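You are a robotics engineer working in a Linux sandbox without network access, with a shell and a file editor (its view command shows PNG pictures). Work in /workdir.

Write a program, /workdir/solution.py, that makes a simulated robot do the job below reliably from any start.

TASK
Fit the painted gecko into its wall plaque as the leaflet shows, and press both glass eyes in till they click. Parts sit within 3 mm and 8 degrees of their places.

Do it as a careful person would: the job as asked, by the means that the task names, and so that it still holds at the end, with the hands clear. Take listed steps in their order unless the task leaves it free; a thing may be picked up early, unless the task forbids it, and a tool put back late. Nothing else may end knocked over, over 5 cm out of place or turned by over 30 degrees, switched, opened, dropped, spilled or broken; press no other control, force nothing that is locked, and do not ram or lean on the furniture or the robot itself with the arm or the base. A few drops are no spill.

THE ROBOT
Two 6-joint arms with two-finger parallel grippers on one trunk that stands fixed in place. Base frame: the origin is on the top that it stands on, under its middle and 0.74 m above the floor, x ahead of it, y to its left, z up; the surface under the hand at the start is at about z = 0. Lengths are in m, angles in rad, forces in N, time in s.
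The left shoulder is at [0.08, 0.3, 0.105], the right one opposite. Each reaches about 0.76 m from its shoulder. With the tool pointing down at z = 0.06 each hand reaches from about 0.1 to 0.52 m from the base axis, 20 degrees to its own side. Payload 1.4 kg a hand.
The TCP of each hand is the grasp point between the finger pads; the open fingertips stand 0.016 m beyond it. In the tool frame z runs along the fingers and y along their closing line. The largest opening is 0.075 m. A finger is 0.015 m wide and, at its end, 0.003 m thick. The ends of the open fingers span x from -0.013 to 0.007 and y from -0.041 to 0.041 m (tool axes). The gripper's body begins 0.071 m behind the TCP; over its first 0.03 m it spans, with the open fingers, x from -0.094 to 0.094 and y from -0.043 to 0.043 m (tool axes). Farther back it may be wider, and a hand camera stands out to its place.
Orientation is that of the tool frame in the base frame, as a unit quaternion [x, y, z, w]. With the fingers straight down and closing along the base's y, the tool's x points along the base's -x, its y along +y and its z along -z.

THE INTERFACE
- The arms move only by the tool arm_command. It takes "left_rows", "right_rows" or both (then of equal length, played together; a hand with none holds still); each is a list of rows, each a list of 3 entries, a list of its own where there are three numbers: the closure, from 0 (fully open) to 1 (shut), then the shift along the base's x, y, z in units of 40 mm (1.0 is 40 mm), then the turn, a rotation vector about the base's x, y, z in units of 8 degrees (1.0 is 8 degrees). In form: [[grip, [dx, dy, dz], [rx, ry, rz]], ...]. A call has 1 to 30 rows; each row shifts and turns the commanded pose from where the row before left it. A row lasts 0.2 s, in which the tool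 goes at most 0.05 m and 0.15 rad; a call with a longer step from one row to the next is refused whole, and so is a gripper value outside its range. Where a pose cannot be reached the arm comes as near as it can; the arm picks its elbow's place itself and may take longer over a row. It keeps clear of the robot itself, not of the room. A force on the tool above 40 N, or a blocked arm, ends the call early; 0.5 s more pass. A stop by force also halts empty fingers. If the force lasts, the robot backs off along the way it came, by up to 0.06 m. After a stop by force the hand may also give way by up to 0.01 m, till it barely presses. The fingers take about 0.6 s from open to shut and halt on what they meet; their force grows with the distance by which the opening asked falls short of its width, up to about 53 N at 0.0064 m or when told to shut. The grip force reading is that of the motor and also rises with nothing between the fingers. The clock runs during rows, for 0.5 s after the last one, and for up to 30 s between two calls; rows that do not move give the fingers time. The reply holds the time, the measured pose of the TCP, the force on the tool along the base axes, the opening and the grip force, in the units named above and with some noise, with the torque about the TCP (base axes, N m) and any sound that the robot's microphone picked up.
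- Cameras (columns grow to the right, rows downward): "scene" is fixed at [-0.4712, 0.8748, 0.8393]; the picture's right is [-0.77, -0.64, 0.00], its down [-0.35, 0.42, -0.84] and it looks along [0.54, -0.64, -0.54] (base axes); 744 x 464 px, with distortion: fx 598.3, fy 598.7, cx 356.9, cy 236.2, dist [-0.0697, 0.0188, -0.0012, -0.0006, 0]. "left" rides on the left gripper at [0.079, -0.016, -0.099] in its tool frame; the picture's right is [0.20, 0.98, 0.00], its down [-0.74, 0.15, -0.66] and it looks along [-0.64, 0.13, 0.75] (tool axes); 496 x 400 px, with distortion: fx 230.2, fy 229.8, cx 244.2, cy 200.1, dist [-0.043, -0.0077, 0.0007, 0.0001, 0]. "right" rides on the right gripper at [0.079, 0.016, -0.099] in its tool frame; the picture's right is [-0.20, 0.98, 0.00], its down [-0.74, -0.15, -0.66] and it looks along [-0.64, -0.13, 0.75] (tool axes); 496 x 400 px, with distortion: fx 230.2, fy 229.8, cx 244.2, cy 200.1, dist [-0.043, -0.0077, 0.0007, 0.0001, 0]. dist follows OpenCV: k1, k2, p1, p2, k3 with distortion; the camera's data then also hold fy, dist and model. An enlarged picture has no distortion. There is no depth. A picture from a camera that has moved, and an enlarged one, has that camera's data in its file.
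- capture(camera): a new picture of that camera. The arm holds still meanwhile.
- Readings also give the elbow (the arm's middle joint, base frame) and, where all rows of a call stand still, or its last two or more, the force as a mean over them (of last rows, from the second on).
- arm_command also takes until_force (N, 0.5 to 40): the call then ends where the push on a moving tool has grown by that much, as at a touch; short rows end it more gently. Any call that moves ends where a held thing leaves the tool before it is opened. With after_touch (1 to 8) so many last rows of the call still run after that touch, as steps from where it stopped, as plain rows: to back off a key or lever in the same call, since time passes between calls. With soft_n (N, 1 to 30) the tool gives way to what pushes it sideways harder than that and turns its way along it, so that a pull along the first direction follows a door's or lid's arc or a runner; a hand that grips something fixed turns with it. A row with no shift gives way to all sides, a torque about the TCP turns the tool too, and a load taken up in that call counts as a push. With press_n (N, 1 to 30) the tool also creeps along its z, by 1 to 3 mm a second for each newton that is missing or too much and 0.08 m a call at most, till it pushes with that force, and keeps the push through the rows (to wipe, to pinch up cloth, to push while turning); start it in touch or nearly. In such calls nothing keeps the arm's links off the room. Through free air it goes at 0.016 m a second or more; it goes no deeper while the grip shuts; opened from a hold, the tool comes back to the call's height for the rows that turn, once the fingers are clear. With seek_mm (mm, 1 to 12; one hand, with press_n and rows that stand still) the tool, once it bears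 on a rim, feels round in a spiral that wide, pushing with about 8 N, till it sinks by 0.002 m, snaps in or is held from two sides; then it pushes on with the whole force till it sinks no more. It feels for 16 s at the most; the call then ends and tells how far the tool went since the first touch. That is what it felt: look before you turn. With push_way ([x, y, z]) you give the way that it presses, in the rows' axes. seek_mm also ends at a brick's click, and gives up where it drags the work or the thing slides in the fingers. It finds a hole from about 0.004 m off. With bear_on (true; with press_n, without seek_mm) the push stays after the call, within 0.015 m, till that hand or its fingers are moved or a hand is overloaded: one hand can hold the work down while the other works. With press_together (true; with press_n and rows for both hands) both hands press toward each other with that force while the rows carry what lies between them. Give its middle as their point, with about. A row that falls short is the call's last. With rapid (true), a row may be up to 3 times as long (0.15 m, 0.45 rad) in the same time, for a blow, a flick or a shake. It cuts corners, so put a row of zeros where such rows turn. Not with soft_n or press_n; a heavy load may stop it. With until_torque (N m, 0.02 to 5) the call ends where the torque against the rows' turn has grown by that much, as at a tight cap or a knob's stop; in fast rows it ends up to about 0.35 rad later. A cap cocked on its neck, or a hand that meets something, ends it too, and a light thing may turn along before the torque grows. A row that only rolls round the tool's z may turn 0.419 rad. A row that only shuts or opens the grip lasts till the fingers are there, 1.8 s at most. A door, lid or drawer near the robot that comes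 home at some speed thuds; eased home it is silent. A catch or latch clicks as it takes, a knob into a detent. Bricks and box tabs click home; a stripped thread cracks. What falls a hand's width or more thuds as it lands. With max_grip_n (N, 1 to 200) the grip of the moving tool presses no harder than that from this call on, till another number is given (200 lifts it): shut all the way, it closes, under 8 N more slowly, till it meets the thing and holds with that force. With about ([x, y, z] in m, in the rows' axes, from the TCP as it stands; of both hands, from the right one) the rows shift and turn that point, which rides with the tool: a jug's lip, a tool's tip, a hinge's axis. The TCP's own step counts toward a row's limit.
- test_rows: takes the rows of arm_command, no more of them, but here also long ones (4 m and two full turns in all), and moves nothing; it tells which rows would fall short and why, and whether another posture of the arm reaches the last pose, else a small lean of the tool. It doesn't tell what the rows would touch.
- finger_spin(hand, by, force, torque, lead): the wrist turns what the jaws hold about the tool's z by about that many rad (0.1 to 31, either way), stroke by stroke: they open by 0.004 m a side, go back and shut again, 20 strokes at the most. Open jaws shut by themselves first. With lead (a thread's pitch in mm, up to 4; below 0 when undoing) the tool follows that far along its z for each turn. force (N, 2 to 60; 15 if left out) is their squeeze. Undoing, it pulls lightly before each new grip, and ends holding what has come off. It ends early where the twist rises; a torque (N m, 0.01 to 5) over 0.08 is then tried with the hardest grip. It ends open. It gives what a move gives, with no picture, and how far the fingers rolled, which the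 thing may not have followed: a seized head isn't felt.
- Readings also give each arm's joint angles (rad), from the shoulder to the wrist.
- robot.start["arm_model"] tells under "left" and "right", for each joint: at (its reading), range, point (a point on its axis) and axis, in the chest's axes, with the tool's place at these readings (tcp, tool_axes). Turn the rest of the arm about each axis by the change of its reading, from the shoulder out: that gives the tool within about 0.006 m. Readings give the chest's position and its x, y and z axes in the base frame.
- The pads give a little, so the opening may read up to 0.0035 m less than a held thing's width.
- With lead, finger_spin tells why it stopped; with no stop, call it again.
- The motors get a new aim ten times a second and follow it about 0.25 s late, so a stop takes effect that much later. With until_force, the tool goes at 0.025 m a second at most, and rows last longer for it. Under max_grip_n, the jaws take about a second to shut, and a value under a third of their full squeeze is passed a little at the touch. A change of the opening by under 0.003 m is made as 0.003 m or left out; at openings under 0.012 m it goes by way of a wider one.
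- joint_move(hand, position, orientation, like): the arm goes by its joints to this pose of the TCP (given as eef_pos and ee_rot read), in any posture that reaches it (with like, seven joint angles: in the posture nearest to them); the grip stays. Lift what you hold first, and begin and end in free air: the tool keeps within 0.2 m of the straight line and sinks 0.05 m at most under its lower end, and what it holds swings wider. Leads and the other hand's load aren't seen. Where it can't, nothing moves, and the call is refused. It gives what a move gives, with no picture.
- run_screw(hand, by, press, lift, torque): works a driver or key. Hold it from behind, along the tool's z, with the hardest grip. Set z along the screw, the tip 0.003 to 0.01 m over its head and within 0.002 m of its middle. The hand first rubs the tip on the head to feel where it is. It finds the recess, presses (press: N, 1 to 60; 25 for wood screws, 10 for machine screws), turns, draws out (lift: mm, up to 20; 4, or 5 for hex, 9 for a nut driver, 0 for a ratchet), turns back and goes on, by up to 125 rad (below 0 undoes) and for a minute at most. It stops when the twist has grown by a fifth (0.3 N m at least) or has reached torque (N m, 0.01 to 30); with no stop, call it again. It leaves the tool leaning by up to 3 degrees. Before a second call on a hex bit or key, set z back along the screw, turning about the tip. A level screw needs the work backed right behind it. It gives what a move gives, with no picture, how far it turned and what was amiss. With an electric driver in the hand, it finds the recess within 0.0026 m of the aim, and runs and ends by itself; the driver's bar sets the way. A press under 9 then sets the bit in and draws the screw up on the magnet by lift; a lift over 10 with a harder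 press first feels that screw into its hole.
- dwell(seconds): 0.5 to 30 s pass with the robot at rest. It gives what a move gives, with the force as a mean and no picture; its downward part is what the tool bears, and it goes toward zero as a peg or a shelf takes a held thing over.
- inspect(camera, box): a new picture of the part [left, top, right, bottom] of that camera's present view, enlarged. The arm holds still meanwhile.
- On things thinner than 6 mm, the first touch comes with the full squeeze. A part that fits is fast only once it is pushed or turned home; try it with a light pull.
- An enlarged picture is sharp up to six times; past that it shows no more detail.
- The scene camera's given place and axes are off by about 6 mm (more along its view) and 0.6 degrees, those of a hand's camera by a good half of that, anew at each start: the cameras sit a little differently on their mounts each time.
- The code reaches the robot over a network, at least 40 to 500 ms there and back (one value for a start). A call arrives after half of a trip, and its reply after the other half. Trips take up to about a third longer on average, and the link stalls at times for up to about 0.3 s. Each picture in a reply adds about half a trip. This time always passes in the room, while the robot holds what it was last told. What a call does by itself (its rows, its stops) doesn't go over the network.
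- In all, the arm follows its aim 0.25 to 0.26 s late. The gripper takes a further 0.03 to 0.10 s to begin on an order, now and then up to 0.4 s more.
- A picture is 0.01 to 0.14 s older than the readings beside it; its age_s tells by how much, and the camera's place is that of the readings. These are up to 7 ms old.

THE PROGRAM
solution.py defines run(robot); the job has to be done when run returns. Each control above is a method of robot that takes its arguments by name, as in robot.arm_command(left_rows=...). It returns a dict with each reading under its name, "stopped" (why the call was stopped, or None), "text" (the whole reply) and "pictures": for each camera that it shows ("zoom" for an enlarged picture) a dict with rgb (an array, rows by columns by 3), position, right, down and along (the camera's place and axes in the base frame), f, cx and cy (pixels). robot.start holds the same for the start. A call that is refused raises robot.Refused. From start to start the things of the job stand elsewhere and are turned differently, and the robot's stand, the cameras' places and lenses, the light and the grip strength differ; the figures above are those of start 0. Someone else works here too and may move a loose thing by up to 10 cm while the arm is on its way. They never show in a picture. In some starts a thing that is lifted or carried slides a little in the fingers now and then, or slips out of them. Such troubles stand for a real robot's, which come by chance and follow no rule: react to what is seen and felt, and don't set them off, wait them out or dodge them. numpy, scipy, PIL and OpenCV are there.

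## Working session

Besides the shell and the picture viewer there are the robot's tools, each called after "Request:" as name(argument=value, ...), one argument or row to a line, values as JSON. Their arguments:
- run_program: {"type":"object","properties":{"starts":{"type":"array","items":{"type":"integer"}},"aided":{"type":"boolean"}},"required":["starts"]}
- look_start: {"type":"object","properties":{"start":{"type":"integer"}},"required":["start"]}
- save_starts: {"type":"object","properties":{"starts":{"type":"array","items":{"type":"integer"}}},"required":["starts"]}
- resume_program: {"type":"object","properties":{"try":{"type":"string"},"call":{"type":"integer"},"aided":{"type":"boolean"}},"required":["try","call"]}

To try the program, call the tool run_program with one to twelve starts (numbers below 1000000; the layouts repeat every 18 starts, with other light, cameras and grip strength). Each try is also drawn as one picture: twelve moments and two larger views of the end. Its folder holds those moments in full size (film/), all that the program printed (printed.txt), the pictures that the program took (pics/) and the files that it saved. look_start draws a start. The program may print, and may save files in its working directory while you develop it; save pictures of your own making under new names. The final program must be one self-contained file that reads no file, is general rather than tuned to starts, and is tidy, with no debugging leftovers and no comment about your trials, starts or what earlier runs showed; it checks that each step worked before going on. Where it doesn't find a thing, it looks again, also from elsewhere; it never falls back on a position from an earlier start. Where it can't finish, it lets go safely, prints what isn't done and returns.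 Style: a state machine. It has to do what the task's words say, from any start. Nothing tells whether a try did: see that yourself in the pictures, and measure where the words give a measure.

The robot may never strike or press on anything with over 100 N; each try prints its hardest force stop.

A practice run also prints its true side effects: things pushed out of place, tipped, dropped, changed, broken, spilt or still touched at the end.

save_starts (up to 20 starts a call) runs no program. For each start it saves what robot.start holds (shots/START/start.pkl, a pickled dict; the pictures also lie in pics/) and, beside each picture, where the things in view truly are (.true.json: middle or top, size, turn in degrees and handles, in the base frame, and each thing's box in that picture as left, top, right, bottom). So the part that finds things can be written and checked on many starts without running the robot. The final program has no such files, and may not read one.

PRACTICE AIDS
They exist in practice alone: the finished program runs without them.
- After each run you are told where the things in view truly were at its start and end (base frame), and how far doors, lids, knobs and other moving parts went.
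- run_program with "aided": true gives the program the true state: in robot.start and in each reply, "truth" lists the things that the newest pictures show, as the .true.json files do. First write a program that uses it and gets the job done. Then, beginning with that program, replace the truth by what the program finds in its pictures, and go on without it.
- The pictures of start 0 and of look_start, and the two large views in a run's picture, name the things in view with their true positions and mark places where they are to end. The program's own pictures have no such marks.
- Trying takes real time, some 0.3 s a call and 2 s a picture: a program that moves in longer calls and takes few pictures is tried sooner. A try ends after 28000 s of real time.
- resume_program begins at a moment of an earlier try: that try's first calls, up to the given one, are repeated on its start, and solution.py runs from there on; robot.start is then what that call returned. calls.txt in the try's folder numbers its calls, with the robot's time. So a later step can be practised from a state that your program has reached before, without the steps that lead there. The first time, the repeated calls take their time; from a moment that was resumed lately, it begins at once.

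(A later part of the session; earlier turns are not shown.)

```bash
cd /workdir; cat src/g_hand.py
```

```text
# --------------------------------------------------------------------------------------
# A hand: its arm's geometry, its camera and its moves
# --------------------------------------------------------------------------------------

# The joints: base yaw, shoulder, elbow, wrist pitch, wrist yaw, roll
JOINT_LOW = np.array([-2.4, -1.53, 0.04, -1.535, -1.53, -2.059])
JOINT_HIGH = np.array([2.4, 2.05, 3.05, 1.535, 1.53, 2.059])
SHOULDER = (0.02, 0.105)  # out from the base's axis, and up
UPPER_ARM, FOREARM, CRANK, WRIST = 0.264, np.hypot(0.245, 0.06), np.arctan2(0.06, 0.245), 0.074
WRIST_TO_TCP = np.array([0.044, 0, 0.1662])
MOUNTS = {"left": twist([0.079, -0.0165, -0.0995, -0.5994, -0.4884, 1.304]),
          "right": twist([0.079, 0.0164, -0.0994, -0.5146, -0.6327, 1.6905])}
WIDEST = 0.075

# A finger's cross-sections from tip to root, in the tool's frame with y from its pad
FINGER = millimetres("""
    7,0,16 7,2.8,16 -6.6,2.8,14.8 -6.6,0,14.8
    7,0,-10.7 7,7.6,-10.7 -23,4,-10.7 -23,0,-10.7
    7,0,-58 7,28,-58 -55,24,-58 -55,0,-58""").reshape(3, 4, 3)
FINGERTIP = np.array([0, 0, 0.0154])
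HOUSING = np.r_[grid(np.linspace(-0.094, 0.01, 6), np.linspace(-0.043, 0.043, 5), (-0.073, -0.1)),
                grid((0.066, 0.092), (-0.03, 0, 0.03), (-0.087, -0.112)),
                at_height(0.055 * circle(12) - (0.044, 0), -0.14),
                at_height(0.06 * circle(12) - (0.044, 0), -0.2)]


def fingers_at(points, opening):
    """A finger's points for both fingers at an opening."""
    return [(points + (0, opening / 2, 0)) * (1, side, 1) for side in (1, -1)]


def finger_points(opening):
    tip, knee, root = FINGER
    sections = [tip + share * (knee - tip) for share in (0, 0.15, 0.3, 0.6)]
    sections += [knee + share * (root - knee) for share in (0, 0.3, 0.6, 1)]
    rows = [np.linspace(section[:2], section[:1:-1], 5) for section in sections]
    return np.vstack(fingers_at(np.reshape(rows, (-1, 3)), opening))


class Link:
    """The robot, with its latest readings."""

    def __init__(self, robot):
        self.robot, self.readings = robot, robot.start
        self.clicked = False  # whether something has been heard to snap home

    def act(self, control, **arguments):
        self.readings = getattr(self.robot, control)(**arguments)
        self.clicked |= bool(re.search(r"heard:.*(snap|click)", self.readings["text"]))

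    def allows(self, rows):
        try:
            return "fall short" not in self.robot.test_rows(**rows)["text"]
        except self.robot.Refused:
            return False

    def picture(self, camera, box=None):
        if box is None:
            return View(self.robot.capture(camera=camera)["pictures"][camera])
        return View(self.robot.inspect(camera=camera, box=box)["pictures"]["zoom"])

    def close_up(self, camera, lens, points, margin):
        """An enlarged picture round points in the camera's frame, or None if they are outside."""
        pixels = lens.pixels(points)
        if not (points[:, 2] > 0.02).all() or not ((pixels > 0) & (pixels < lens.size)).all(1).any():
            return None
        low, high = pixels.min(0), pixels.max(0)
        span = high - low + 2 * margin * lens.focal[0] / points[:, 2].mean()
        half = lens.size / 2 * np.clip((span / lens.size).max(), 1 / 6, 0.9)
        middle = np.clip((low + high) / 2, half, lens.size - half)
        return self.picture(camera, [int(value) for value in np.r_[middle - half, middle + half]])


class Scene:
    """The fixed camera."""

    accuracy = 0.006

    def __init__(self, link, hands):
        self.link, self.hands = link, hands
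        self.lens = View(link.readings["pictures"]["scene"])
        self.pose = self.lens.pose

    def locate(self, view):
        view.pose = self.pose

    def look(self, points=None, margin=0.02):
        """A picture with the arms masked; enlarged round points in the base frame, if given."""
        back = inv(self.pose)
        view = None if points is None else self.link.close_up("scene", self.lens, apply(back, points), margin)
        view = view or self.link.picture("scene")
        view.camera = self
        self.locate(view)
        for hand in self.hands:
            joints, tool = hand.chain(hand.joints())
            for ends in itertools.pairwise([hand.base] + joints):
                view.fill_hull(view.hidden, apply(back, np.vstack([end + 0.035 * CUBE for end in ends])))
            view.fill_hull(view.hidden, apply(back @ tool, np.r_[HOUSING, finger_points(WIDEST)]))
        return view


class Hand:
    """Poses here are true ones: the readings with the errors found in the joints taken out."""

    accuracy = 0.001

    def __init__(self, link, name):
        self.link, self.name = link, name
        self.side = 1 if name == "left" else -1
        self.base = np.array([0.06, 0.3 * self.side, 0])
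        self.parking = pose(rot_z(1.3 * self.side) @ rot_y(-0.3) @ DOWN, (0.14, 0.62 * self.side, 0.15))
        self.lens = View(link.readings["pictures"][name])
        self.mount = MOUNTS[name]
        self.errors = np.zeros(18)  # of the six joints, then of the tool's pose and the base's
        self.aim = self.reading()
        self.adrift = False  # whether a stop or a press has left the aim in doubt
        self.opening = WIDEST
        self.held, self.hold = None, None  # a thing, and its pose in the tool's frame

    # Geometry

    def chain(self, joints):
        """The shoulder, elbow and wrist, and the tool's pose, for joint angles."""
        yaw, shoulder, elbow, pitch, wrist_yaw, roll = np.moveaxis(joints, -1, 0)
        swivel, pitch = rot_z(yaw), shoulder + elbow + pitch - np.pi
        points = [self.base + swivel @ (SHOULDER[0], 0, SHOULDER[1])]
        for length, angle in ((UPPER_ARM, shoulder), (FOREARM, shoulder + elbow - CRANK), (-WRIST, pitch)):
            points.append(points[-1] + swivel @ rot_y(angle) @ (length * UP))
        axes = swivel @ rot_y(pitch) @ rot_x(wrist_yaw) @ rot_z(roll) @ DOWN
        return points, pose(axes, points[-1] + axes @ WRIST_TO_TCP)

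    def solve(self, T):
        """The joint angles for tool poses; NaN where they are out of reach."""
        x, y, z = np.moveaxis(apply(T, -WRIST_TO_TCP[None])[..., 0, :] - self.base, -1, 0)
        yaw = np.arctan2(y, x)
        axes = rot_z(-yaw) @ T[..., :3, :3] @ DOWN
        pitch = np.arctan2(axes[..., 0, 2], axes[..., 2, 2])
        out = np.hypot(x, y) - SHOULDER[0] + WRIST * np.sin(pitch)
        up = z - SHOULDER[1] + WRIST * np.cos(pitch)
        cosine = (out ** 2 + up ** 2 - UPPER_ARM ** 2 - FOREARM ** 2) / (2 * UPPER_ARM * FOREARM)
        bend = np.arccos(np.where(abs(cosine) <= 1, cosine, np.nan))
        shoulder = np.arctan2(out, up) - np.arctan2(FOREARM * np.sin(bend), UPPER_ARM + FOREARM * cosine)
        return np.stack([yaw, shoulder, bend + CRANK, pitch + np.pi - shoulder - bend - CRANK,
                         -np.arcsin(np.clip(axes[..., 1, 2], -1, 1)),
                         np.arctan2(axes[..., 1, 0], axes[..., 1, 1])], -1)

    def footing(self, errors):
        return pose(position=self.base) @ twist(errors[12:]) @ pose(position=-self.base)

    def true_pose(self, joints, errors=None):
        errors = self.errors if errors is None else errors
        return self.footing(errors) @ self.chain(joints + errors[:6])[1] @ twist(errors[6:12])

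    def joints_for(self, T):
        return self.solve(inv(self.footing(self.errors)) @ T @ inv(twist(self.errors[6:12]))) - self.errors[:6]

    def leeway(self, T):
        """How far the joints stay from their limits and from a stretched arm at poses."""
        joints = self.joints_for(T)
        room = np.minimum(joints - JOINT_LOW, JOINT_HIGH - joints).min(-1)
        return np.nan_to_num(np.minimum(room, (joints[..., 2] - CRANK - 0.2) / 2), nan=-1)

    # Readings

    def read(self, name):
        return self.link.readings[f"{self.name}_{name}"]

    def reading(self):
        """The tool's pose as the motors tell it."""
        q, side = self.read("joint angles"), self.side
        joints = np.array([-side * q[0], q[1], q[3], q[4], side * (q[5] - np.pi / 2), side * q[6]])
        return pose(self.chain(joints)[1][:3, :3], self.read("eef_pos"))

    def joints(self):
        return self.solve(self.reading())

    def tool(self):
        return self.true_pose(self.joints())

    def width(self):
        return self.read("width")

    def empty(self):
        return self.width() < 0.004

    def load(self):
        return apply(self.hold, self.held.corners) if self.held else np.zeros((0, 3))

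    # The camera

    def locate(self, view):
        view.pose = self.true_pose(view.joints) @ self.mount

    def look(self, points=None, margin=0.02):
        """A picture with the gripper masked; enlarged round points in the base frame, if given."""
        back = inv(self.tool() @ self.mount)
        view = None if points is None else self.link.close_up(self.name, self.lens, apply(back, points), margin)
        view = view or self.link.picture(self.name)
        view.camera, view.joints = self, self.joints()
        self.locate(view)
        tool = inv(self.mount)
        for finger in fingers_at(FINGER, self.width()):
            for piece in (finger[:2], finger[1:]):
                view.fill_hull(view.hidden, apply(tool, piece.reshape(-1, 3)))
        view.fill_hull(view.hidden, apply(tool, grid((-0.09, 0.012), (-0.062, 0.062), (-0.06, -0.11))))
        size = 2 * int(0.006 * view.focal[0] + 0.5) + 1
        view.hidden = cv2.dilate(view.hidden, np.ones((size, size), np.uint8))
        return view

    def find_mount(self):
        """Measure where the camera sits from the outlines of the open fingers."""
        outline = millimetres("-19,0,-6 -6.6,0,14.8 7,0,16 7,2.8,16 6.8,7.6,-10.7 6.7,12,-21")
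        inward = np.array([(0, 1, 0), (0, 1, 0), (0, 0, -1), (0, -1, 0), (0, -1, 0)])
        shares = np.linspace(0.1, 0.9, 10)[:, None, None]
        points = np.vstack(fingers_at((outline[:-1] + shares * np.diff(outline, axis=0)).reshape(-1, 3), WIDEST))
        tangents, normals = (np.vstack(fingers_at(np.tile(vectors, (10, 1)), 0))
                             for vectors in (unit(np.diff(outline, axis=0)), inward))
        guess = inv(MOUNTS[self.name])
        view = self.link.close_up(self.name, self.lens, apply(guess, points), 0.012)
        dark = -np.clip(blur(view.rgb.max(2), 0.6), 50, 170)
        edges = Edges(points, tangents, normals, dark, 20, 1.0)
        poses = slid_poses(guess, 0.012, 0.001, axes=np.eye(3))
        probes = np.r_[points + 0.001 * normals, points - 0.003 * normals]
        start = poses[score_poses(view, blur(dark, 3), poses, probes, np.repeat([1, -1], len(points))).argmax()]
        fit = fit_edges(view, lambda M: [edges], start, (0.004, 0.003, 0.002, 0.001, 0.001), guess,
                        (0.005,) * 3 + (0.002,) * 3)
        if fit.share > 0.6:
            self.mount = inv(fit.M)
        return fit.share > 0.6

    # Moves

    def rows(self, aims):
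        """The rows that lead through poses as the motors read them."""
        closure = float(np.clip(1 - self.opening / WIDEST, 0, 1))
        return {f"{self.name}_rows": [[closure, ((aim - last)[:3, 3] / 0.04).tolist(),
                                       (rotvec(aim @ inv(last)) / (8 * DEG)).tolist()]
                                      for last, aim in itertools.pairwise([self.aim, *aims])]}

    def send(self, aims, **options):
        """Command poses, one a row. False if the arm was held up."""
        for first in range(0, len(aims), 30):
            self.link.act("arm_command", **self.rows(aims[first:first + 30]), **options)
            reply, self.aim = self.link.readings, aims[first:first + 30][-1]
            held_up = reply["stopped"] or "out of reach" in reply["text"]
            if held_up or "press_n" in options:
                self.aim, self.adrift = self.reading(), True
            if held_up:
                note("held up", self.name, reply["stopped"], reply["text"][:150].replace("\n", " | "))  # DEV
                return False
        return True

    def line(self, aim, step):
        """The rows of a straight move from the present aim."""
        distance, angle = apart(self.aim, aim)
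        shares = np.linspace(0, 1, int(max(distance / step, angle / min(8 * step, 0.12))) + 2)[1:]
        turn, shift = rotvec(aim @ inv(self.aim)), (aim - self.aim)[:3, 3]
        return [pose(rot(share * turn) @ self.aim[:3, :3], self.aim[:3, 3] + share * shift) for share in shares]

    def aim_for(self, T):
        return self.chain(self.joints_for(T))[1]

    def move(self, T, step=0.012, **options):
        """Go straight to a pose."""
        aim = self.aim_for(T)
        return np.isfinite(aim).all() and self.send(self.line(aim, step) + [aim], **options)

    def nudge(self, shift, turn=(0, 0, 0), step=0.012, **options):
        """Shift and turn the aim from where it is."""
        aim = pose(rot(turn) @ self.aim[:3, :3], self.aim[:3, 3] + shift)
        return self.send(self.line(aim, step) + [aim], **options)

    def settle(self, T, tolerance=0.001, tries=5):
        """Work off the joints' lag at a pose; give the distance that is left."""
        for attempt in range(tries + 1):
            tool = self.tool()
            error = T[:3, 3] - tool[:3, 3]
            lag = norm((self.aim - self.reading())[:3, 3])
            if norm(error) < tolerance or attempt == tries or lag > 0.009:
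                return norm(error)
            self.nudge(0.8 * error, 0.5 * rotvec(T @ inv(tool)))

    def tap(self, shift, turn, aside):
        """Lift and come down on a corrected aim. A slight rocking frees joints that stick."""
        aim = pose(rot(turn) @ self.aim[:3, :3], self.aim[:3, 3] + shift)
        outward = unit((aim[:3, 3] - self.base) * (1, 1, 0))
        rocking = rot(2 * DEG * outward + DEG * np.cross(UP, outward))
        lifted = pose(rocking @ aim[:3, :3], aim[:3, 3] + 0.011 * UP + aside)
        return self.send([lifted, lifted, raised(aim, 0.007), raised(aim, 0.004), aim])

    def rise(self, height=0.045):
        """Go straight up, or as far as the arm can."""
        for share in (1, 0.7, 0.4):
            if self.leeway(raised(self.tool(), share * height)) > 0.01:
                self.nudge(share * height * UP)
                break
        if self.adrift:
            self.aim, self.adrift = self.reading(), False

    def may_sweep(self, corners):
        """Whether the robot finds its own body clear of a way through a list of joint angles."""
        legs = [np.linspace(start, end, 30 // len(corners) + 1)[1:]
                for start, end in itertools.pairwise([self.solve(self.aim)] + list(corners))]
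        return np.isfinite(legs).all() and self.link.allows(self.rows(self.chain(np.vstack(legs))[1]))

    def sweep(self, corners):
        """Move the joints evenly through a list of joint angles, resting at each."""
        aims = []
        for start, end in itertools.pairwise([self.solve(self.aim)] + list(corners)):
            path = self.chain(np.linspace(start, end, 400))[1]
            moved = norm(np.diff(path[:, :3, 3], axis=0)) / 0.035
            turned = norm(rotvec(path[1:] @ inv(path[:-1]))) / 0.135
            rows = np.cumsum(np.maximum(moved, turned))
            marks = np.linspace(0, rows[-1], int(rows[-1]) + 2)[1:-1]
            aims += list(path[np.searchsorted(rows, marks)]) + [path[-1]] * 2
        return self.send(aims)

    def open_to(self, opening, **options):
        self.opening = min(opening, WIDEST)
        self.send([self.aim] * 2, **options)


class Calibration:
    """Finds the arms' errors from how the hands see the unmoved plaque and parts that lie flat."""

    spread = np.tile(np.repeat([0.04, 0.003, 0.008, 0.003, 0.015], [6, 3, 3, 3, 3]), 2)
    plaque_weights = 1 / np.repeat([0.0005, 0.003], 3)
    part_weights = np.array([0, 0, 1 / 0.0008, 1 / 0.012, 1 / 0.012, 0])

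    def __init__(self, hands, plaque):
        self.hands, self.plaque = hands, plaque
        self.sightings = {hand: [] for hand in hands}

    def add(self, view, M, flat=None):
        """Take in a sighting of the plaque, or of a part that must have a flat pose."""
        self.sightings[view.camera].append((view.joints, M, pose() if flat is None else flat, flat is None))
        start = np.r_[self.plaque[:2, 3], yaw_of(self.plaque), self.hands[0].errors, self.hands[1].errors]
        x = least_squares(self.misfit, start, x_scale=0.01, loss="soft_l1", f_scale=2, max_nfev=20).x
        note("calibrate before", self.misfit(start)[36:].std(), "after", self.misfit(x)[36:].std())  # DEV
        self.plaque = flat_pose(x[0], x[1], HALF, x[2])
        self.hands[0].errors, self.hands[1].errors = x[3:].reshape(2, -1)
        view.camera.locate(view)

    def misfit(self, x):
        misfits = [x[3:] / self.spread]
        for hand, errors in zip(self.hands, x[3:].reshape(2, -1)):
            if self.sightings[hand]:
                joints, M, known, is_plaque = map(np.array, zip(*self.sightings[hand]))
                known[is_plaque] = flat_pose(x[0], x[1], HALF, x[2])
                off = untwist(inv(known) @ hand.true_pose(joints, errors) @ hand.mount @ M)
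                misfits.append((off * np.where(is_plaque[:, None], self.plaque_weights, self.part_weights)).ravel())
        return np.concatenate(misfits)
```

```bash
cd /workdir; cat src/j_world.py; cat src/f_eyes.py
```

```text
# --------------------------------------------------------------------------------------
# What is known about the table, and how it is found out
# --------------------------------------------------------------------------------------

LEVELS = np.array([0, BOARD, 2 * HALF, BOARD + 2 * HALF])  # that something can lie on
LOOKING_PLACES = [(0.3, 0.3), (0.18, 0.15), (0.45, 0.2), (0.5, 0.42), (0.25, 0.48), (0.42, 0.03)]  # y outward


class World:
    def __init__(self, link):
        self.hands = [Hand(link, "left"), Hand(link, "right")]
        self.scene = Scene(link, self.hands)
        self.parts = [Part(name) for name in SHAPES]
        self.head = self.parts[1]
        self.eyes = [Eye(), Eye()]
        self.plaque = Plaque(self.parts)
        self.calibration = None
        self.leaflet, self.boards = None, []
        self.holders = []  # where an eye has stood
        self.suspects = []  # where there is paint, but no part was recognised
        self.setbacks = []  # hands and poses of the tool that did not work, and the cost of trying again
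        self.overviews = []  # the wide pictures from before anything was moved

    def things(self):
        return self.parts + self.eyes

    # Getting about

    def go(self, hand, tool, beyond=()):
        """Bring a hand to a pose in free air, provided that it could go on to the poses beyond."""
        routes = Terrain(self, without=hand.held).routes(hand, hand.joints_for(tool))
        onward = [hand.joints_for(T) for T in beyond]
        route = next((route for route in itertools.islice(routes, 4) if hand.may_sweep(route + onward)), None)
        note("go", hand.name, tool[:3, 3], route and len(route))  # DEV
        if route is None:
            self.setbacks += [(hand, T, 20) for T in beyond]
            return False
        if not hand.sweep(route):
            self.setbacks += [(hand, T, 3) for T in beyond]
            hand.rise(0.02)
            return False
        return True

    def park(self, hand):
        for _ in range(3):
            if apart(hand.tool(), hand.parking)[0] < 0.04 or self.go(hand, hand.parking):
                return True
            hand.rise(0.03)
        return False

    def travel(self, hand, tool, beyond=()):
        """Go to a pose with the other hand out of the way."""
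        return all(self.park(other) for other in self.hands if other is not hand) and self.go(hand, tool, beyond)

    def visit(self, point, count, distance=0.2, hands=None):
        """Go to viewpoints round a point, one after the other, and yield the hand at each."""
        terrain = Terrain(self)
        for hand in hands or sorted(self.hands, key=lambda hand: norm(hand.tool()[:3, 3] - point)):
            tools = terrain.viewpoints(hand, point, distance)
            tools = tools if len(tools) else terrain.viewpoints(hand, point, distance + 0.08)
            for tool in spread_out(hand, tools, count + 4):
                if count and self.travel(hand, tool):
                    count -= 1
                    yield hand

    # Looking

    def look(self, camera, points=None, margin=0.02, at=None):
        """A picture in which the known things are marked, but for the one looked at."""
        view = camera.look(points, margin)
        for thing in self.things():
            if thing is not at and thing.pose is not None and all(thing is not hand.held for hand in self.hands):
                thing.hide(view, view.hidden if thing in self.eyes else view.others, inv(view.pose) @ thing.pose)
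        return view

    def without_leaflet(self, view):
        """Mask the leaflet, for the parts that are printed on it."""
        if self.leaflet is not None:
            view.hidden = view.hidden | leaflet_mask(view, self.leaflet, 0.03)
        return view

    def within_reach(self, point):
        return point[0] > 0.03 and min(norm(point - hand.base) for hand in self.hands) < 0.68

    def find_furniture(self):
        for view in self.overviews:
            view.camera.locate(view)
        leaflet = find_leaflet(self.overviews)
        self.leaflet = self.leaflet if leaflet is None else leaflet
        self.boards = find_boards(self.overviews, self.leaflet) or self.boards

    def find_plaque(self, view):
        """The plaque's fit in a picture of the whole table, wherever it lies."""
        fit = None
        if self.plaque.pose is not None:
            fit = self.plaque.follow(view, inv(view.pose) @ self.plaque.pose, 0.02, (0.03,) * 3 + (0.06,) * 3)
        return fit or self.plaque.recognise(view)

    def place_plaque(self, T):
        """Take a new pose for the plaque, and carry along what is fitted."""
        self.plaque.pose = flat_pose(*T[:2, 3], HALF, yaw_of(T))
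        for part in self.plaque.seated():
            part.pose = self.plaque.pose @ part.seat
        for eye in self.eyes:
            if eye.seat is not None and self.head.seat is not None:
                eye.pose = self.head.pose @ eye.seat

    def sight_part(self, part, view, fit):
        T = view.pose @ fit.M
        if view.camera is self.scene:
            level = 0.013 if tilt_of(T) < 45 * DEG else 0.015
            T[:3, 3] = view.on_level(view.shows(T[:3, 3]), level)
        elif tilt_of(T) < 2 * DEG and not self.in_the_way(part):
            level = Terrain(self).ground[Terrain.cells(T[:3, 3])] + HALF
            if abs(T[2, 3] - level) < 0.005:
                self.calibration.add(view, fit.M, flat_pose(*T[:2, 3], level, yaw_of(T)))
                T = view.pose @ fit.M
        part.pose = levelled(T) if tilt_of(T) < 3 * DEG else T
        self.suspects = [point for point in self.suspects if norm(point - T[:3, 3]) > part.radius + 0.02]
        show(view, part, fit)  # DEV

    def sight_eye(self, eye, view, fit):
        """A picture tells the way to an eye better than its distance: use its height and other views."""
        T = view.pose @ fit.M
        middle = apply(T, EYE_MIDDLE)
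        ray = middle - view.pose[:3, 3]
        along = np.outer(unit(ray), unit(ray))
        scatter = (np.eye(3) - along) * view.camera.accuracy ** 2 + along * (0.04 * norm(ray)) ** 2
        eye.sightings = [(point, other) for point, other in eye.sightings[-3:]
                         if (point - middle) @ np.linalg.solve(scatter + other, point - middle) < 20]
        eye.sightings.append((middle, scatter))
        scatter = np.linalg.inv(sum(np.linalg.inv(other) for _, other in eye.sightings))
        height = (scatter @ sum(np.linalg.solve(other, point) for point, other in eye.sightings))[2]
        standing = tilt_of(T) < 45 * DEG
        levels = np.array([HOLDER_TOP, LEVELS[-1]]) if standing else LEVELS
        spots = np.array([view.on_level(view.shows(middle), level + (0.005 if standing else EYE_RADIUS))
                          for level in levels])
        ground = Terrain(self, without=eye).exact[Terrain.cells(spots)]
        odds = (spots[:, 2] - height) ** 2 / (scatter[2, 2] + 1e-6)
        odds += 5 * (abs(np.maximum(ground, HOLDER_TOP * standing) - levels) > 0.003)
        axes = np.eye(3) if standing else rot_z(np.arctan2(-T[1, 2], -T[0, 2])) @ Eye.resting[:3, :3]
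        eye.pose = pose(axes, spots[odds.argmin()] - axes @ EYE_MIDDLE)
        if standing and odds.argmin() == 0:
            self.holders.append(eye.pose[:3, 3])
        show(view, eye, fit, "height %.4f" % height)  # DEV

    def measure(self, hand, thing):
        """Look closely where a thing is thought to be. False if it is not there."""
        view = self.look(hand, apply(thing.pose, thing.corners), 0.02, at=thing)
        fit = thing.follow(view, inv(view.pose) @ thing.pose)
        if fit:
            (self.sight_eye if isinstance(thing, Eye) else self.sight_part)(thing, view, fit)
        else:  # DEV
            show(view, thing, None)  # DEV
        return fit is not None

    def scan(self, camera):
        """Take a wide picture, and enlarge what in it may be a part or an eye not yet known there."""
        overview = self.look(camera)
        wide = self.without_leaflet(copy.copy(overview))
        for patch in green_patches(wide):
            middle = patch.mean(0)
            if not self.within_reach(middle):
                continue
            view = self.without_leaflet(camera.look(patch, 0.025))
            dots, explained = painted_dots(view), False
            for part in self.parts:
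                fit = part.recognise(view, dots) if part.seat is None else None
                if fit:
                    self.sight_part(part, view, fit)
                    explained |= norm(part.pose[:3, 3] - middle) < part.radius
            if not explained and all(norm(point - middle) > 0.03 for point in self.suspects):
                self.suspects.append(middle)
                show(view, None, None, "suspect %s" % middle)  # DEV
        for point in [point for point in amber_spots(wide) if self.within_reach(point)][:5]:
            eye = next((eye for eye in self.eyes if eye.pose is None), None)
            if eye is None or self.eye_near(point, 0.02):
                continue
            view = self.without_leaflet(camera.look(point[None], 0.03))
            fit = eye.recognise(view, point)
            if fit and not self.eye_near(view.on_level(view.pixels(apply(fit.M, EYE_MIDDLE)), 0.015), 0.02):
                self.sight_eye(eye, view, fit)
            else:  # DEV
                show(view, None, None, "no eye %s" % point)  # DEV
        if all(part.pose is not None for part in self.parts):
            self.suspects = []
        return overview

    def eye_near(self, point, distance):
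        return any(eye.pose is not None and norm((eye.pose[:3, 3] - point)[:2]) < distance for eye in self.eyes)

    def outlooks(self, last):
        """Yield cameras at ever more places: round a thing's last place, then all over the table."""
        if last is not None:
            yield from self.visit(last, 2, 0.24)
        for hand in self.hands:
            self.park(hand)
        yield self.scene
        for point in list(self.suspects):
            yield from self.visit(point, 4)
        for count in (1, 3):
            for (x, y), hand in itertools.product(LOOKING_PLACES, self.hands):
                yield from self.visit(np.array([x, y * hand.side, 0]), count, 0.26, [hand])

    def search(self, thing):
        """Scan till a thing that is not where it was thought to be is found."""
        last = None if thing.pose is None else thing.pose[:3, 3] * (1, 1, 0)
        thing.pose = thing.seat = None
        for camera in self.outlooks(last):
            self.scan(camera)
            if thing.pose is not None:
                return True
        return False

    def search_plaque(self):
        for camera in self.outlooks(None if self.plaque.pose is None else self.plaque.pose[:3, 3]):
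            view = camera.look()
            fit = self.find_plaque(view)
            show(view, self.plaque, fit)  # DEV
            if fit:
                T = view.pose @ fit.M
                self.place_plaque(pose(T[:3, :3], view.on_level(view.shows(T[:3, 3]), HALF)))
                return True
        return False

    def measure_plaque(self, hand, view):
        """The plaque's pose as a hand's enlarged picture shows it, or else as a wide one does."""
        fit = self.plaque.follow(view, inv(view.pose) @ self.plaque.pose)
        show(view, self.plaque, fit)  # DEV
        if fit is None:
            view = hand.look()
            fit = self.find_plaque(view)
            show(view, self.plaque, fit)  # DEV
        if fit is None:
            return None
        self.place_plaque(view.pose @ fit.M)
        return view.pose @ fit.M

    def measure_held(self, hand, margin):
        """Take a picture round what a hand holds, and measure in it how that lies in the fingers."""
        view = self.look(hand, apply(hand.tool() @ hand.hold, hand.held.corners), margin)
        fit = hand.held.follow_held(view, inv(hand.mount) @ hand.hold)
        show(view, hand.held, fit)  # DEV
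        if fit:
            note("hold change", untwist(inv(hand.hold) @ hand.mount @ fit.M) * MM)  # DEV
            hand.hold = hand.mount @ fit.M
        hand.held.pose = hand.tool() @ hand.hold
        hand.held.hide(view, view.hidden, inv(hand.mount) @ hand.hold)
        return view

    def check_part(self, hand, part):
        """Measure whether a part lies in its place. False if the picture does not tell."""
        view = self.look(hand, apply(part.pose, part.corners), 0.035, at=part)
        fit = part.follow(view, inv(view.pose) @ part.pose)
        if fit is None:
            show(view, part, fit)  # DEV
            return False
        part.seat = None
        self.sight_part(part, view, fit)
        if apart(part.pose, self.plaque.pose @ part.place)[0] > 0.03:
            return True
        part.hide(view, view.others, fit.M)
        plaque = self.measure_plaque(hand, view)
        if plaque is None:
            return False
        seat = inv(plaque) @ view.pose @ fit.M
        offset = inv(part.place) @ seat
        note("SEAT", part.name, untwist(offset) * MM)  # DEV
        if norm(offset[:2, 3]) < 0.002 and apply(offset, part.sole)[:, 2].max() < 0.0025:
            part.seat = flat_pose(*seat[:2, 3], BOARD, yaw_of(seat))
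            self.place_plaque(plaque)
        return True

    def check_eye(self, hand, eye):
        """Measure how deep an eye is in its socket. False if the picture does not show it there."""
        view = self.look(hand, apply(eye.pose, eye.corners), 0.03, at=eye)
        bare = view.hidden.copy()
        eye.hide(view, view.hidden, inv(view.pose) @ eye.pose)
        head = self.head.follow(view, inv(view.pose) @ self.head.pose)
        show(view, self.head, head)  # DEV
        if head is None:
            return False
        view.hidden = bare
        socket = head.M @ pose(position=(*eye.seat[:2, 3], HALF))
        fit = eye.follow_seated(view, socket)
        show(view, eye, fit)  # DEV
        if fit is None:
            return False
        offset = inv(socket) @ fit.M
        note("EYE", untwist(offset) * MM, fit.counts, fit.shares)  # DEV
        eye.seat[2, 3], eye.home = HALF + offset[2, 3], offset[2, 3] < 0.0008
        eye.pose = self.head.pose @ eye.seat
        return True

    def check(self, thing, hand):
        """Measure how a thing sits, from where a hand is or else from other sides."""
        check = self.check_eye if thing in self.eyes else self.check_part
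        return next((hand for hand in itertools.chain([hand], self.visit(thing.pose[:3, 3], 3, 0.18))
                     if check(hand, thing)), None)

    def in_the_way(self, thing):
        """Whether a loose thing lies on the plaque's recess."""
        return thing.pose is not None and thing.seat is None and (
            depth_inside(RECESS, apply(inv(self.plaque.pose) @ thing.pose, thing.corners)[:, :2]).max() > -0.006)

    def free_sockets(self):
        taken = [eye.seat[:2, 3] for eye in self.eyes if eye.seat is not None]
        return np.array([socket for socket in SOCKETS if all(norm(socket[:2] - spot) > 0.005 for spot in taken)])


# --------------------------------------------------------------------------------------
# The glass eyes. An eye's frame has its origin under the glass and z towards the pupil.
# --------------------------------------------------------------------------------------

def turned(profile):
    """Points on the surface that a list of radii and heights in mm sweeps round z."""
    return np.vstack([at_height(radius * circle(20), z) for radius, z in millimetres(profile)])


GLASS = turned("6,0 5.8,6.5 4.7,9 2.9,10.5")
PEG = turned("2.3,0 2.3,-4.2 1.3,-6.2")
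PUPIL = turned("2.5,10.8")
EYE_RADIUS, EYE_TOP, PEG_LENGTH = 0.006, 0.011, 0.0062
EYE_MIDDLE = np.array([0, 0, 0.005])
HOLDER_TOP = 0.018


def silhouette(view, M, points, *measuring):
    """The edges of a convex thing as the camera sees it, with normals pointing inward."""
    hull = points[cv2.convexHull(view.pixels(apply(M, points)).astype(np.float32), returnPoints=False)[:, 0]]
    sides = np.roll(hull, -1, 0) - hull
    rays = unit(hull - inv(M)[:3, 3])
    ends = np.cumsum(norm(np.cross(sides, rays)))
    stations = np.arange(0.0003, ends[-1], 0.0006)
    side = np.searchsorted(ends, stations)
    spots = hull[side] + sides[side] * (1 - (ends[side] - stations) / np.diff(ends, prepend=0)[side])[:, None]
    normals = unit(np.cross(sides[side], rays[side]))
    normals *= np.sign(((points.mean(0) - spots) * normals).sum(1))[:, None]
    return Edges(spots, unit(sides[side]), normals, *measuring)


def amber_spots(view):
    """Where on the table something small and amber shows, the most striking first."""
    amber, reached = from_above(view, view.amber, 0.015)
    paint, _ = from_above(view, (view.green > GREEN).astype(np.float32), 0.015)
    amber = np.where(reached, amber, 0)
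    peaks = (blur(amber, 1.0) - np.maximum(blur(amber, 4), 0.25)) * (blur(paint, 2) < 0.25)
    found = np.argwhere((peaks == cv2.dilate(peaks, np.ones((7, 7), np.uint8))) & (peaks > 0.07))
    found = found[np.argsort(-peaks[tuple(found.T)])]
    return at_height(CORNER + found[:, ::-1] * CELL, 0.015)


class Eye:
    """One glass eye; pose is where it was last seen, seat where it stands in the head."""

    name, radius = "eye", 0.011
    resting = pose(rot_y(-88 * DEG), EYE_RADIUS * UP)
    corners, sole = np.r_[GLASS, PEG], np.zeros((1, 3))
    cloud = np.linspace(corners, EYE_MIDDLE, 6).reshape(-1, 3)

    def __init__(self):
        self.pose, self.seat, self.home = None, None, False
        self.sightings = []

    def standing(self):
        return tilt_of(self.pose) < 45 * DEG

    def alike(self):
        """The poses that the eye's turning round its own axis allows a grip to start from."""
        return self.pose @ yaws(24 if self.standing() else 1)

    @staticmethod
    def hide(view, mask, M):
        view.fill_hull(mask, apply(M, np.r_[GLASS, PEG]))

    @staticmethod
    def edges(view, M, peg):
        facing = unit(inv(M)[:3, 3])[2]
        stem, glass = view.hidden.copy(), view.hidden.copy()
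        if peg:
            view.fill_hull(stem, apply(M, PEG))
        view.fill_hull(glass, apply(M, GLASS * 1.1 - (0, 0, 0.0005)))
        pupil = silhouette(view, M, PUPIL, -view.red, 30, 0.3, None if facing > 0.3 else glass)
        return [silhouette(view, M, GLASS, view.amber, 0.06, 0.6, stem), pupil,
                silhouette(view, M, PEG, view.amber, 0.04, 1.5, glass if peg else glass + 1)]

    def refine(self, view, M, spread, peg=True):
        """The fit from a close guess, or None unless the glass and the pupil agree."""
        reaches = (0.003, 0.002, 0.0015, 0.001, 0.0007, 0.0007)
        fit = fit_edges(view, lambda M: self.edges(view, M, peg), M, reaches, M, spread)
        inside = view.pixels(apply(fit.M, EYE_MIDDLE + at_height(0.004 * circle(12), 0)))
        amber = np.median(view.sample(view.amber, inside)) > 0.38
        pupil = fit.counts[1] < 8 or fit.shares[1] > 0.6
        return fit if amber and pupil and fit.counts[0] > 12 and fit.count > 25 and fit.shares[0] > 0.7 else None

    def best_of(self, view, starts):
        fits = filter(None, (self.refine(view, *start) for start in starts))
        return max(fits, key=lambda fit: np.dot(fit.counts, 2 * np.array(fit.shares) - 1), default=None)

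    def follow(self, view, M):
        return self.recognise(view, apply(view.pose @ M, EYE_MIDDLE))

    def follow_held(self, view, M):
        """The fit between the pads. The picture does not tell its distance, which is kept."""
        ray = unit(inv(M)[:3, 3] * (1, 0, 1))
        stiffness = np.diag(1 / np.array([0.003, 0.0002, 0.003, 0.01, 0.002 + 0.06 * max(ray[2], 0) ** 2, 0.001]) ** 2)
        stiffness[:3, :3] += np.outer(ray, ray) / 0.00005 ** 2
        slips = [M @ pose(position=np.cross(ray, (0, slip, 0))) for slip in (-0.006, -0.003, 0.003, 0.006)]
        return self.refine(view, M, stiffness) or self.best_of(view, [(slip, stiffness) for slip in slips])

    def follow_seated(self, view, socket):
        """The fit with the peg in a socket, at any depth."""
        spread = (0.00002, 0.00002, 0.005, 0.002, 0.002, 0.001)
        return self.best_of(view, [(socket @ pose(position=z * UP), spread, False) for z in (0, 0.002, 0.004)])

    def recognise(self, view, point):
        """Fit an eye, standing or lying any way round, to the amber nearest to a point."""
        seen = apply(inv(view.pose), point)
        scale = view.focal[0] / seen[2]
        rows, columns = np.indices(view.amber.shape)
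        distance = norm(np.dstack([columns, rows]) - view.pixels(seen)) / scale
        merit = blur(np.clip(view.amber - 0.3, 0, 0.25) * (view.hidden == 0), 0.003 * scale)
        row, column = np.unravel_index((merit * np.exp(-(distance / 0.04) ** 2)).argmax(), merit.shape)
        middle = view.on_level((column, row), point[2])
        starts = [(np.eye(3), (0.02, 0.02, 0.01, 0.03, 0.03, 0.03), False)]
        starts += [(rot_z(yaw) @ rot_y(-88 * DEG), (0.01, 0.02, 0.02, 0.4, 0.03, 0.03), True)
                   for yaw in np.arange(0, 360, 30) * DEG]
        return self.best_of(view, [(inv(view.pose) @ pose(axes, middle - axes @ EYE_MIDDLE), spread, peg)
                                   for axes, spread, peg in starts])
```

```bash
cd /workdir; cat src/i_plan.py; cat dev/devlayer.py dev/build.py dev/x_eyes.py dev/lib.py dev/ed.py
```

```text
# --------------------------------------------------------------------------------------
# Which hand takes a thing how, and where it can put it
# --------------------------------------------------------------------------------------

PAD = np.linspace(*np.linspace(FINGER[:2, 0], FINGER[:2, 3], 30, axis=1), 50).reshape(-1, 3)
GAPS = (0.001, 0.003, 0.005, 0.007, 0.009)  # between a pad and what it is about to take
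DETOUR = 2.0  # the cost of setting a thing down on its way


@dataclass
class Grip:
    """The tool's pose in a thing's frame, and how awkward it is to carry and to fit it so."""
    tool: np.ndarray
    width: float
    cost: float
    fitting_cost: float = 0.0


@dataclass
class Move:
    """A hand takes a thing at the tool's pose pick and brings the thing to the pose goal."""
    cost: float
    hand: Hand
    grip: Grip
    goal: np.ndarray
    final: bool
    pick: np.ndarray = None
    gap: float = 0.0


def pinch(lean, depth):
    """The tool's pose with the pads round the origin, reaching so far under it."""
    axes = DOWN @ rot_y(lean)
    pad = PAD @ axes.T
    low = pad[:, 2].min()
    return pose(axes, (-pad[pad[:, 2] < low + depth, 0].mean(), 0, -depth - low))


def part_grips(part):
    grips = []
    for rank, (x, y, angle, width) in enumerate(millimetres(GRIPS[part.name])):
        for flip, lean, depth in itertools.product((-90, 90), (-36, -24, -12, 0, 12, 24), (0.0085, 0.006)):
            tool = flat_pose(x, y, HALF, (1000 * angle + flip) * DEG) @ pinch(lean * DEG, depth)
            cost = 0.3 * ((lean + 4) / 20) ** 2 + 0.3 * rank + 0.6 * (depth < 0.008)
            grips.append(Grip(tool, width, cost, 0.5 * rank))
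    return grips


def face_grips(part):
    """For a part that stands on its side: across its faces, at its highest point."""
    rim = apply(part.pose, at_height(part.rim, 0))
    top, facing = rim[rim[:, 2] > rim[:, 2].max() - 0.002], np.arctan2(*part.pose[1::-1, 2])
    top = top[norm(top - part.pose[:3, 3]).argmin()]
    return [Grip(inv(part.pose) @ flat_pose(*top, facing + flip * DEG) @ pinch(lean * DEG, 0.01), 2 * HALF,
                 0.3 * (lean / 20) ** 2, np.inf) for flip in (-90, 90) for lean in (-24, -12, 0, 12)]


def nearly_lying(part):
    """The pose on the table from which a part that stands on its side falls face up."""
    normal = part.pose[:3, 2]
    T = pose(swing(normal, unit(unit(normal * (1, 1, 0)) + 1.4 * UP)) @ part.pose[:3, :3])
    return raised(T, -apply(T, part.corners)[:, 2].min())


def eye_grips():
    """From above when it stands; when it lies, from above or so aslant that it can be stood up."""
    width = 2 * EYE_RADIUS
    grips = [Grip(raised(pinch(lean * DEG, 0.007), 0.008), width, 0.3 * (lean / 20) ** 2) for lean in (-24, -12, 0, 12)]
    for flip in (0, np.pi):
        def lying(lean):
            return inv(Eye.resting) @ flat_pose(-0.004, 0, 0.009, flip) @ pinch(lean * DEG, 0.008)

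        grips += [Grip(lying(lean), width, 0.3 * (lean / 24) ** 2, np.inf) for lean in range(-48, 25, 12)]
        for lean in (34, 37, 40, 43) if flip else (-43, -46, -49):
            tool = lying(lean)
            grips.append(Grip(raised(tool, -0.0025 - apply(tool, PAD)[:, 2].min()), width, 0.0 if flip else 1.0))
    return grips


class Planner:
    """Weighs the ways to bring one thing to one of its seats, or else nearer to that."""

    def __init__(self, world, thing, seats):
        self.world, self.thing, self.seats = world, thing, seats
        self.terrain = Terrain(world, without=thing)
        if isinstance(thing, Eye):
            self.grips, self.resting = eye_grips(), thing.resting
        elif tilt_of(thing.pose) > 60 * DEG:
            self.grips, self.resting = face_grips(thing), nearly_lying(thing)
        else:
            self.grips, self.resting = part_grips(thing), thing.resting

    def stance(self, hand, tools):
        """The cost of the tool's poses for the arm and for the gripper's body."""
        leeway = np.minimum(hand.leeway(tools), hand.leeway(raised(tools, HOVER)))
        costs = np.where(leeway > 0.03, 0.03 / np.maximum(leeway - 0.02, 0.01), np.inf)
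        within = np.isfinite(costs)
        room = self.terrain.headroom(self.terrain.wide, tools[within], HOUSING)
        costs[within] += np.where(room > 0.003, 0.003 / np.maximum(room, 0.003), np.inf)
        for failed_hand, tool, cost in self.world.setbacks:
            if failed_hand is hand:
                costs += cost * (norm(tools[:, :3, 3] - tool[:3, 3]) < 0.02) * (norm(rotvec(inv(tool) @ tools)) < 0.15)
        return costs

    def gap(self, tools, width):
        """How far the fingers can open beside a thing at each of the tool's poses."""
        free = [self.terrain.headroom(self.terrain.exact, tools, finger_points(width + 2 * gap)) > -0.002
                for gap in GAPS]
        return np.r_[0, GAPS][np.cumprod(free, 0).sum(0)]

    def fitting(self, hand, grip):
        """The cost of the best seat with a grip, and that seat."""
        if not len(self.seats):
            return np.inf, None
        tools = self.seats @ grip.tool
        costs = self.stance(hand, tools) + grip.fitting_cost
        costs += np.interp(norm(tools[:, :3, 3] - hand.base), (0.4, 0.47, 0.54), (0, 0.8, 4))  # a long arm is unsteady
        if np.isfinite(costs).any():
            costs += np.interp(self.gap(raised(tools, 0.003), grip.width), (0, 0.001, 0.005), (6, 1.5, 0))
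        return costs.min(), self.seats[costs.argmin()]

    @cached_property
    def stops(self):
        """Poses for the thing on free, level ground, and the cost of the way on from each."""
        spots = at_height(grid(np.arange(0.16, 0.5, 0.02), np.arange(-0.5, 0.51, 0.02)), 0)
        disc = at_height(filled((self.thing.radius + 0.015) * circle(16), 0.005), 0)
        cells = self.terrain.cells(spots[:, None] + disc)
        spots[:, 2] = self.terrain.ground[cells].min(1)
        free = (self.terrain.exact[cells].max(1) < spots[:, 2] + 0.001) & (spots[:, 2] < BOARD + 0.001)
        for holder in self.world.holders:
            free &= norm(spots - holder) > self.thing.radius + 0.075
        for hand in self.world.hands:
            free &= norm(spots - hand.base) > 0.19
        stops = (pose(position=spots[free])[:, None] @ yaws(18) @ self.resting).reshape(-1, 4, 4)
        onward = np.full(len(stops), 8.0) + 10 * norm(stops[:, :2, 3] - self.world.plaque.pose[:2, 3])
        for hand in self.world.hands:
            costs = [self.fitting(hand, grip)[0] + grip.cost for grip in self.grips]
            for k in np.argsort(costs)[:6]:
                if np.isfinite(costs[k]):
                    onward = np.minimum(onward, costs[k] + self.stance(hand, stops @ self.grips[k].tool))
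        return stops, onward

    def stopping(self, hand, grip):
        """The cost of the best stop with a grip, and that stop."""
        stops, onward = self.stops
        costs = DETOUR + onward + self.stance(hand, stops @ grip.tool)
        costs += norm(stops[:, :2, 3] - self.thing.pose[:2, 3])
        return costs.min(), stops[costs.argmin()]

    def onward(self, hand, grip, may_stop=True):
        cost, goal = self.fitting(hand, grip)
        move = Move(cost, hand, grip, goal, True)
        if may_stop and cost > DETOUR + 1:
            cost, goal = self.stopping(hand, grip)
            move = min(move, Move(cost, hand, grip, goal, False), key=lambda move: move.cost)
        return move

    def picks(self):
        """The ways to take the thing where it is, the easiest first."""
        picks = []
        for hand, grip in itertools.product(self.world.hands, self.grips):
            tools = self.thing.alike() @ grip.tool
            costs = self.stance(hand, tools) + grip.cost
            if np.isfinite(costs).any():
                gaps = self.gap(tools, grip.width)
                costs += np.interp(gaps, (0, 0.001, 0.003, 0.005, 0.009), (9, 5, 2, 0.6, 0))
                costs += 0.3 * norm(rotvec(inv(hand.tool()) @ tools)).clip(0, 0.5)
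                best = costs.argmin()
                picks.append((costs[best], hand, grip, tools[best], np.clip(gaps[best] - 0.002, 0.0025, 0.007)))
        return sorted(picks, key=lambda pick: pick[0])

    def pressing(self):
        """The hand and the tool's pose for pushing on a seated eye with the shut fingertips."""
        axes = DOWN @ rot_y(np.array([5, -7]) * DEG)
        tips = pose(axes, EYE_TOP * UP - axes @ FINGERTIP)
        tools = (self.thing.pose @ yaws(24)[:, None] @ tips).reshape(-1, 4, 4)
        costs = np.array([self.stance(hand, tools) + np.tile([0, 0.5], 24)
                          + 0.1 * np.nan_to_num(norm(hand.joints_for(tools) - hand.joints()))
                          for hand in self.world.hands])
        which, best = np.unravel_index(costs.argmin(), costs.shape)
        return self.world.hands[which], tools[best]

    def plan(self):
        """The best move, or None."""
        picks, moves = self.picks(), []
        for may_stop, options in ((False, picks), (True, picks[:12])):
            for cost, hand, grip, tool, gap in options:
                if all(move.cost > cost + may_stop * (DETOUR + 1) for move in moves):
                    move = self.onward(hand, grip, may_stop)
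                    move.cost, move.pick, move.gap = move.cost + cost, tool, gap
                    moves.append(move)
        return min((move for move in moves if np.isfinite(move.cost)), key=lambda move: move.cost, default=None)


# ---- dev layer
import pickle, time, io, os, base64, traceback, zlib
np.set_printoptions(precision=4, suppress=True, linewidth=200)
MM = np.array([1e3] * 3 + [1 / DEG] * 3)
RESUME = None
DEV = dict(n=0, pics=0, log=[], out=None, job=None, t=0, truth=None, stop=None, k=0)
LONG={'body':'gecko body','head':'gecko head','thick tail':'thick tail piece','curled tail':'curled tail piece'}
def _s(a):
    if isinstance(a, (list, tuple)) and len(a) and isinstance(a[0], (float, np.floating)): a = np.array(a)
    if isinstance(a, np.ndarray) and a.dtype.kind == 'f':
        return '[' + ' '.join(('%.4f' if abs(a).max() < .7 and len(a.ravel()) == 3 else '%.2f') % v for v in a.ravel()) + ']'
    if isinstance(a, (list, tuple)): return '[' + ' '.join(_s(v) for v in a) + ']'
    return '%.4f' % a if isinstance(a, (float, np.floating)) else str(a)
def note(*a, loud=False):
    line = '%d t%.0f ' % (DEV['n'], DEV['t']) + ' '.join(_s(v) for v in a)
    if loud: print(line)
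    if DEV['out']: DEV['out'].write(line + '\n'); DEV['out'].flush()
def describe(m):
    return '%s %s c%.1f lean%.0f w%.0f gap%.0f' % (m.hand.name, 'final' if m.final else 'stop(%.2f,%.2f)' % tuple(m.goal[:2, 3]) if m.goal is not None else 'none', m.cost, np.arcsin(m.pick[2, 0]) / DEG if m.pick is not None else 0, m.grip.width * 1e3, m.gap * 1e3)
def show(view, thing, fit, text=''):
    if not DEV['out']: return
    if not hasattr(view, 'im'):
        view.im = view.rgb[:, :, ::-1].astype(np.uint8).copy(); view.lines = 0; DEV['k'] += 1; view.file = 'dbg/%03d_c%d' % (DEV['k'], DEV['n'])
        pickle.dump(dict(pose=view.pose, pic=view.number, hidden=np.packbits(view.hidden), others=np.packbits(view.others)), open(view.file + '.pkl', 'wb'))
        cv2.drawContours(view.im, cv2.findContours(view.hidden, cv2.RETR_LIST, cv2.CHAIN_APPROX_SIMPLE)[0], -1, (0, 0, 255), 1)
    name = getattr(thing, 'name', 'plaque' if thing else '')
    M = fit.M if fit else None if thing is None or thing.pose is None else inv(view.pose) @ thing.pose
    line = lambda p, c: cv2.polylines(view.im, [np.rint(p * 8).astype(np.int32)], True, c if fit else (0, 255, 255), 1, cv2.LINE_AA, 3)
    if M is not None:
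        if isinstance(thing, Eye):
            for P in (GLASS, PEG, PUPIL): line(cv2.convexHull(view.pixels(apply(M, P)).astype(np.float32)), (255, 0, 0))
        elif isinstance(thing, Part): line(view.pixels(apply(M, at_height(thing.outline, HALF))), (255, 0, 255))
        else: line(view.pixels(apply(M, at_height(RECESS, HALF))), (255, 255, 0))
    label = '%s %s %s' % (name, _s(np.array(fit.shares, float)[:2]) if fit else 'NONE', text); view.lines += 1
    cv2.putText(view.im, label, (3, 16 + 16 * view.lines), 0, .5, (255, 0, 0), 1, cv2.LINE_AA)
    cv2.imwrite(view.file + '.jpg', view.im)
    W = view.pose @ M if M is not None else None
    note('  saw' if fit else '  MISS', view.file[4:7], label, *([W[:3, 3], 'yaw %.1f tilt %.1f' % (yaw_of(W) / DEG, tilt_of(W) / DEG), fit.counts[:3]] if fit else []))
_init = View.__init__
def _view_init(self, picture):
    _init(self, picture); self.number = DEV['pics']
View.__init__ = _view_init
class Recorder:
    def __init__(s, robot): s.robot, s.start, s.Refused = robot, robot.start, robot.Refused
    def __getattr__(s, name):
        def call(**kw):
            r = getattr(s.robot, name)(**kw); DEV['n'] += 1; DEV['t'] = r.get('time_s', DEV['t'])
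            if name in ('capture', 'inspect'): DEV['pics'] += 1
            if 'truth' in r: DEV['truth'] = r['truth']
            DEV['log'].append(dict(n=DEV['n'], name=name, kw=kw, reply={k: v for k, v in r.items() if k != 'pictures'}))
            heard = [l for l in r['text'].split('\n') if 'sound' in l.lower() or 'click' in l.lower() or 'thud' in l.lower()]
            if heard: note('HEARD', heard)
            return r
        return call
class Pick(pickle.Pickler):
    def persistent_id(s, o):
        if isinstance(o, type) and globals().get(o.__name__) is o and o.__module__ == Job.__module__: return o.__name__
        if isinstance(o, Recorder): return 'robot'
        if isinstance(o, np.ndarray) and o.size > 60000: return 'none'
class Unpick(pickle.Unpickler):
    def persistent_load(s, k): return DEV.get('robot') if k == 'robot' else None if k == 'none' else globals()[k]
def checkpoint(job):
    note('==', job.state.name, getattr(job.thing, 'name', ''))
    if not DEV['out']: return
    b = io.BytesIO(); Pick(b).dump((job, DEV['n'])); open('state/%04d_%s.pkl' % (DEV['n'], job.state.name), 'wb').write(zlib.compress(b.getvalue()))
    if DEV['stop'] and DEV['stop'](job): raise StopIteration
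def dev_run(robot):
    os.makedirs('dbg', exist_ok=True); os.makedirs('state', exist_ok=True); DEV['out'] = open('log.txt', 'w'); t0 = time.time()
    rec = DEV['robot'] = Recorder(robot)
    try:
        if RESUME:
            job, DEV['n'] = Unpick(io.BytesIO(zlib.decompress(base64.b64decode(RESUME)))).load()
        else: job = Job(rec)
        DEV['job'] = job
        globals().get('experiment', Job.run)(job)
    except StopIteration: pass
    except Exception:
        note(traceback.format_exc(), loud=True)
    pickle.dump(DEV['log'], open('log.pkl', 'wb'))
    w = DEV['job'].world
    note('end: calls', DEV['n'], 'pics', DEV['pics'], 'real %.0f' % (time.time() - t0), 'attempts', [DEV['job'].attempts[t] for t in w.things()], loud=True)
    note('errors', *[h.errors[k:k+6] * (MM if k else 1 / DEG) for h in w.hands for k in (0, 6, 12)], 'leaflet', None if w.leaflet is None else w.leaflet[:3, 3], 'boards', [b[:3, 3] for b in w.boards])
def report(w):
    T = DEV['robot'].start.get('truth')
    note('furniture', None if w.leaflet is None else w.leaflet[:3, 3], [np.r_[b[:2, 3] * 1e3, yaw_of(b) / DEG] for b in w.boards], 'plaque', w.plaque.pose[:3, 3], yaw_of(w.plaque.pose) / DEG)
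    for t in w.things(): note('  known', t.name, None if t.pose is None else t.pose[:3, 3], None if t.pose is None else round(tilt_of(t.pose) / DEG))
"""build.py [final | dev [extra.py] [state.pkl]]"""
import sys,glob,base64,re
src=''.join(open(f).read() for f in sorted(glob.glob('/workdir/src/*.py')))
if sys.argv[1]=='final':
    src=''.join(l for l in src.splitlines(True) if not l.rstrip().endswith('# DEV'))
else:
    src+=open('/workdir/dev/devlayer.py').read()
    for a in sys.argv[2:]:
        if a.endswith('.py'): src+='\n'+open(a).read()
        else: src+='\nRESUME=%r\n'%base64.b64encode(open(a,'rb').read()).decode()
compile(src,'solution.py','exec');open('/workdir/solution.py','w').write(src);print(len(src.splitlines()),'lines',len(src),'bytes')
def experiment(job):
    w=job.world;choose=Job.choose
    def only(self):
        keep=w.parts;w.parts=[w.head]
        try: return choose(self)
        finally: w.parts=keep
    Job.choose=only
    DEV['stop']=lambda job: job.state is State.VERIFY or DEV['n']>420
    job.run()
import glob,sys,pickle,json,time
sys.path.insert(0,'/workdir/dev')
from load import readpic,load
from mont import mont
for _f in sorted(glob.glob('/workdir/src/*.py')): exec(compile(open(_f).read(),_f,'exec'))
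exec(open('/workdir/dev/devlayer.py').read())
np.set_printoptions(precision=3,suppress=True,linewidth=170)
def truth(s): return json.load(open(f'/workdir/shots/{s%18}/pics/000_scene.true.json'))['things']
def tpose(t): return pose(rot_z(t['yaw']*DEG),t['centre'])
MM=np.array([1e3]*3+[1/DEG]*3)
def pics(run): return sorted([f for f in glob.glob(run+'/pics/*.png') if not f.split('/')[-1].startswith('000_')],key=lambda f:int(f.split('/')[-1].split('_')[0]))
def dview(run,k):
    d=pickle.load(open(glob.glob(f'{run}/dbg/{k:03d}_*.pkl')[0],'rb'));v=View(readpic(pics(run)[d['pic']-1]));v.pose=d['pose']
    v.hidden,v.others=(np.unpackbits(d[k])[:v.hidden.size].reshape(v.hidden.shape) for k in('hidden','others'));return v
def state(f):
    job,n=Unpick(io.BytesIO(zlib.decompress(open(f,'rb').read()))).load();return job
def u8(a,lo,hi): return cv2.cvtColor(np.clip((a-lo)/(hi-lo)*255,0,255).astype(np.uint8),cv2.COLOR_GRAY2BGR)
def sub(f,a,b):
    f='/workdir/'+f;s=open(f).read();assert s.count(a)==1,(f,a,s.count(a));open(f,'w').write(s.replace(a,b))
def between(f,a,b,new):
    f='/workdir/'+f;s=open(f).read();assert s.count(a)==1,(f,a,s.count(a));i=s.index(a);j=s.index(b,i+len(a)) if b else len(s);open(f,'w').write(s[:i]+new+s[j:])
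```

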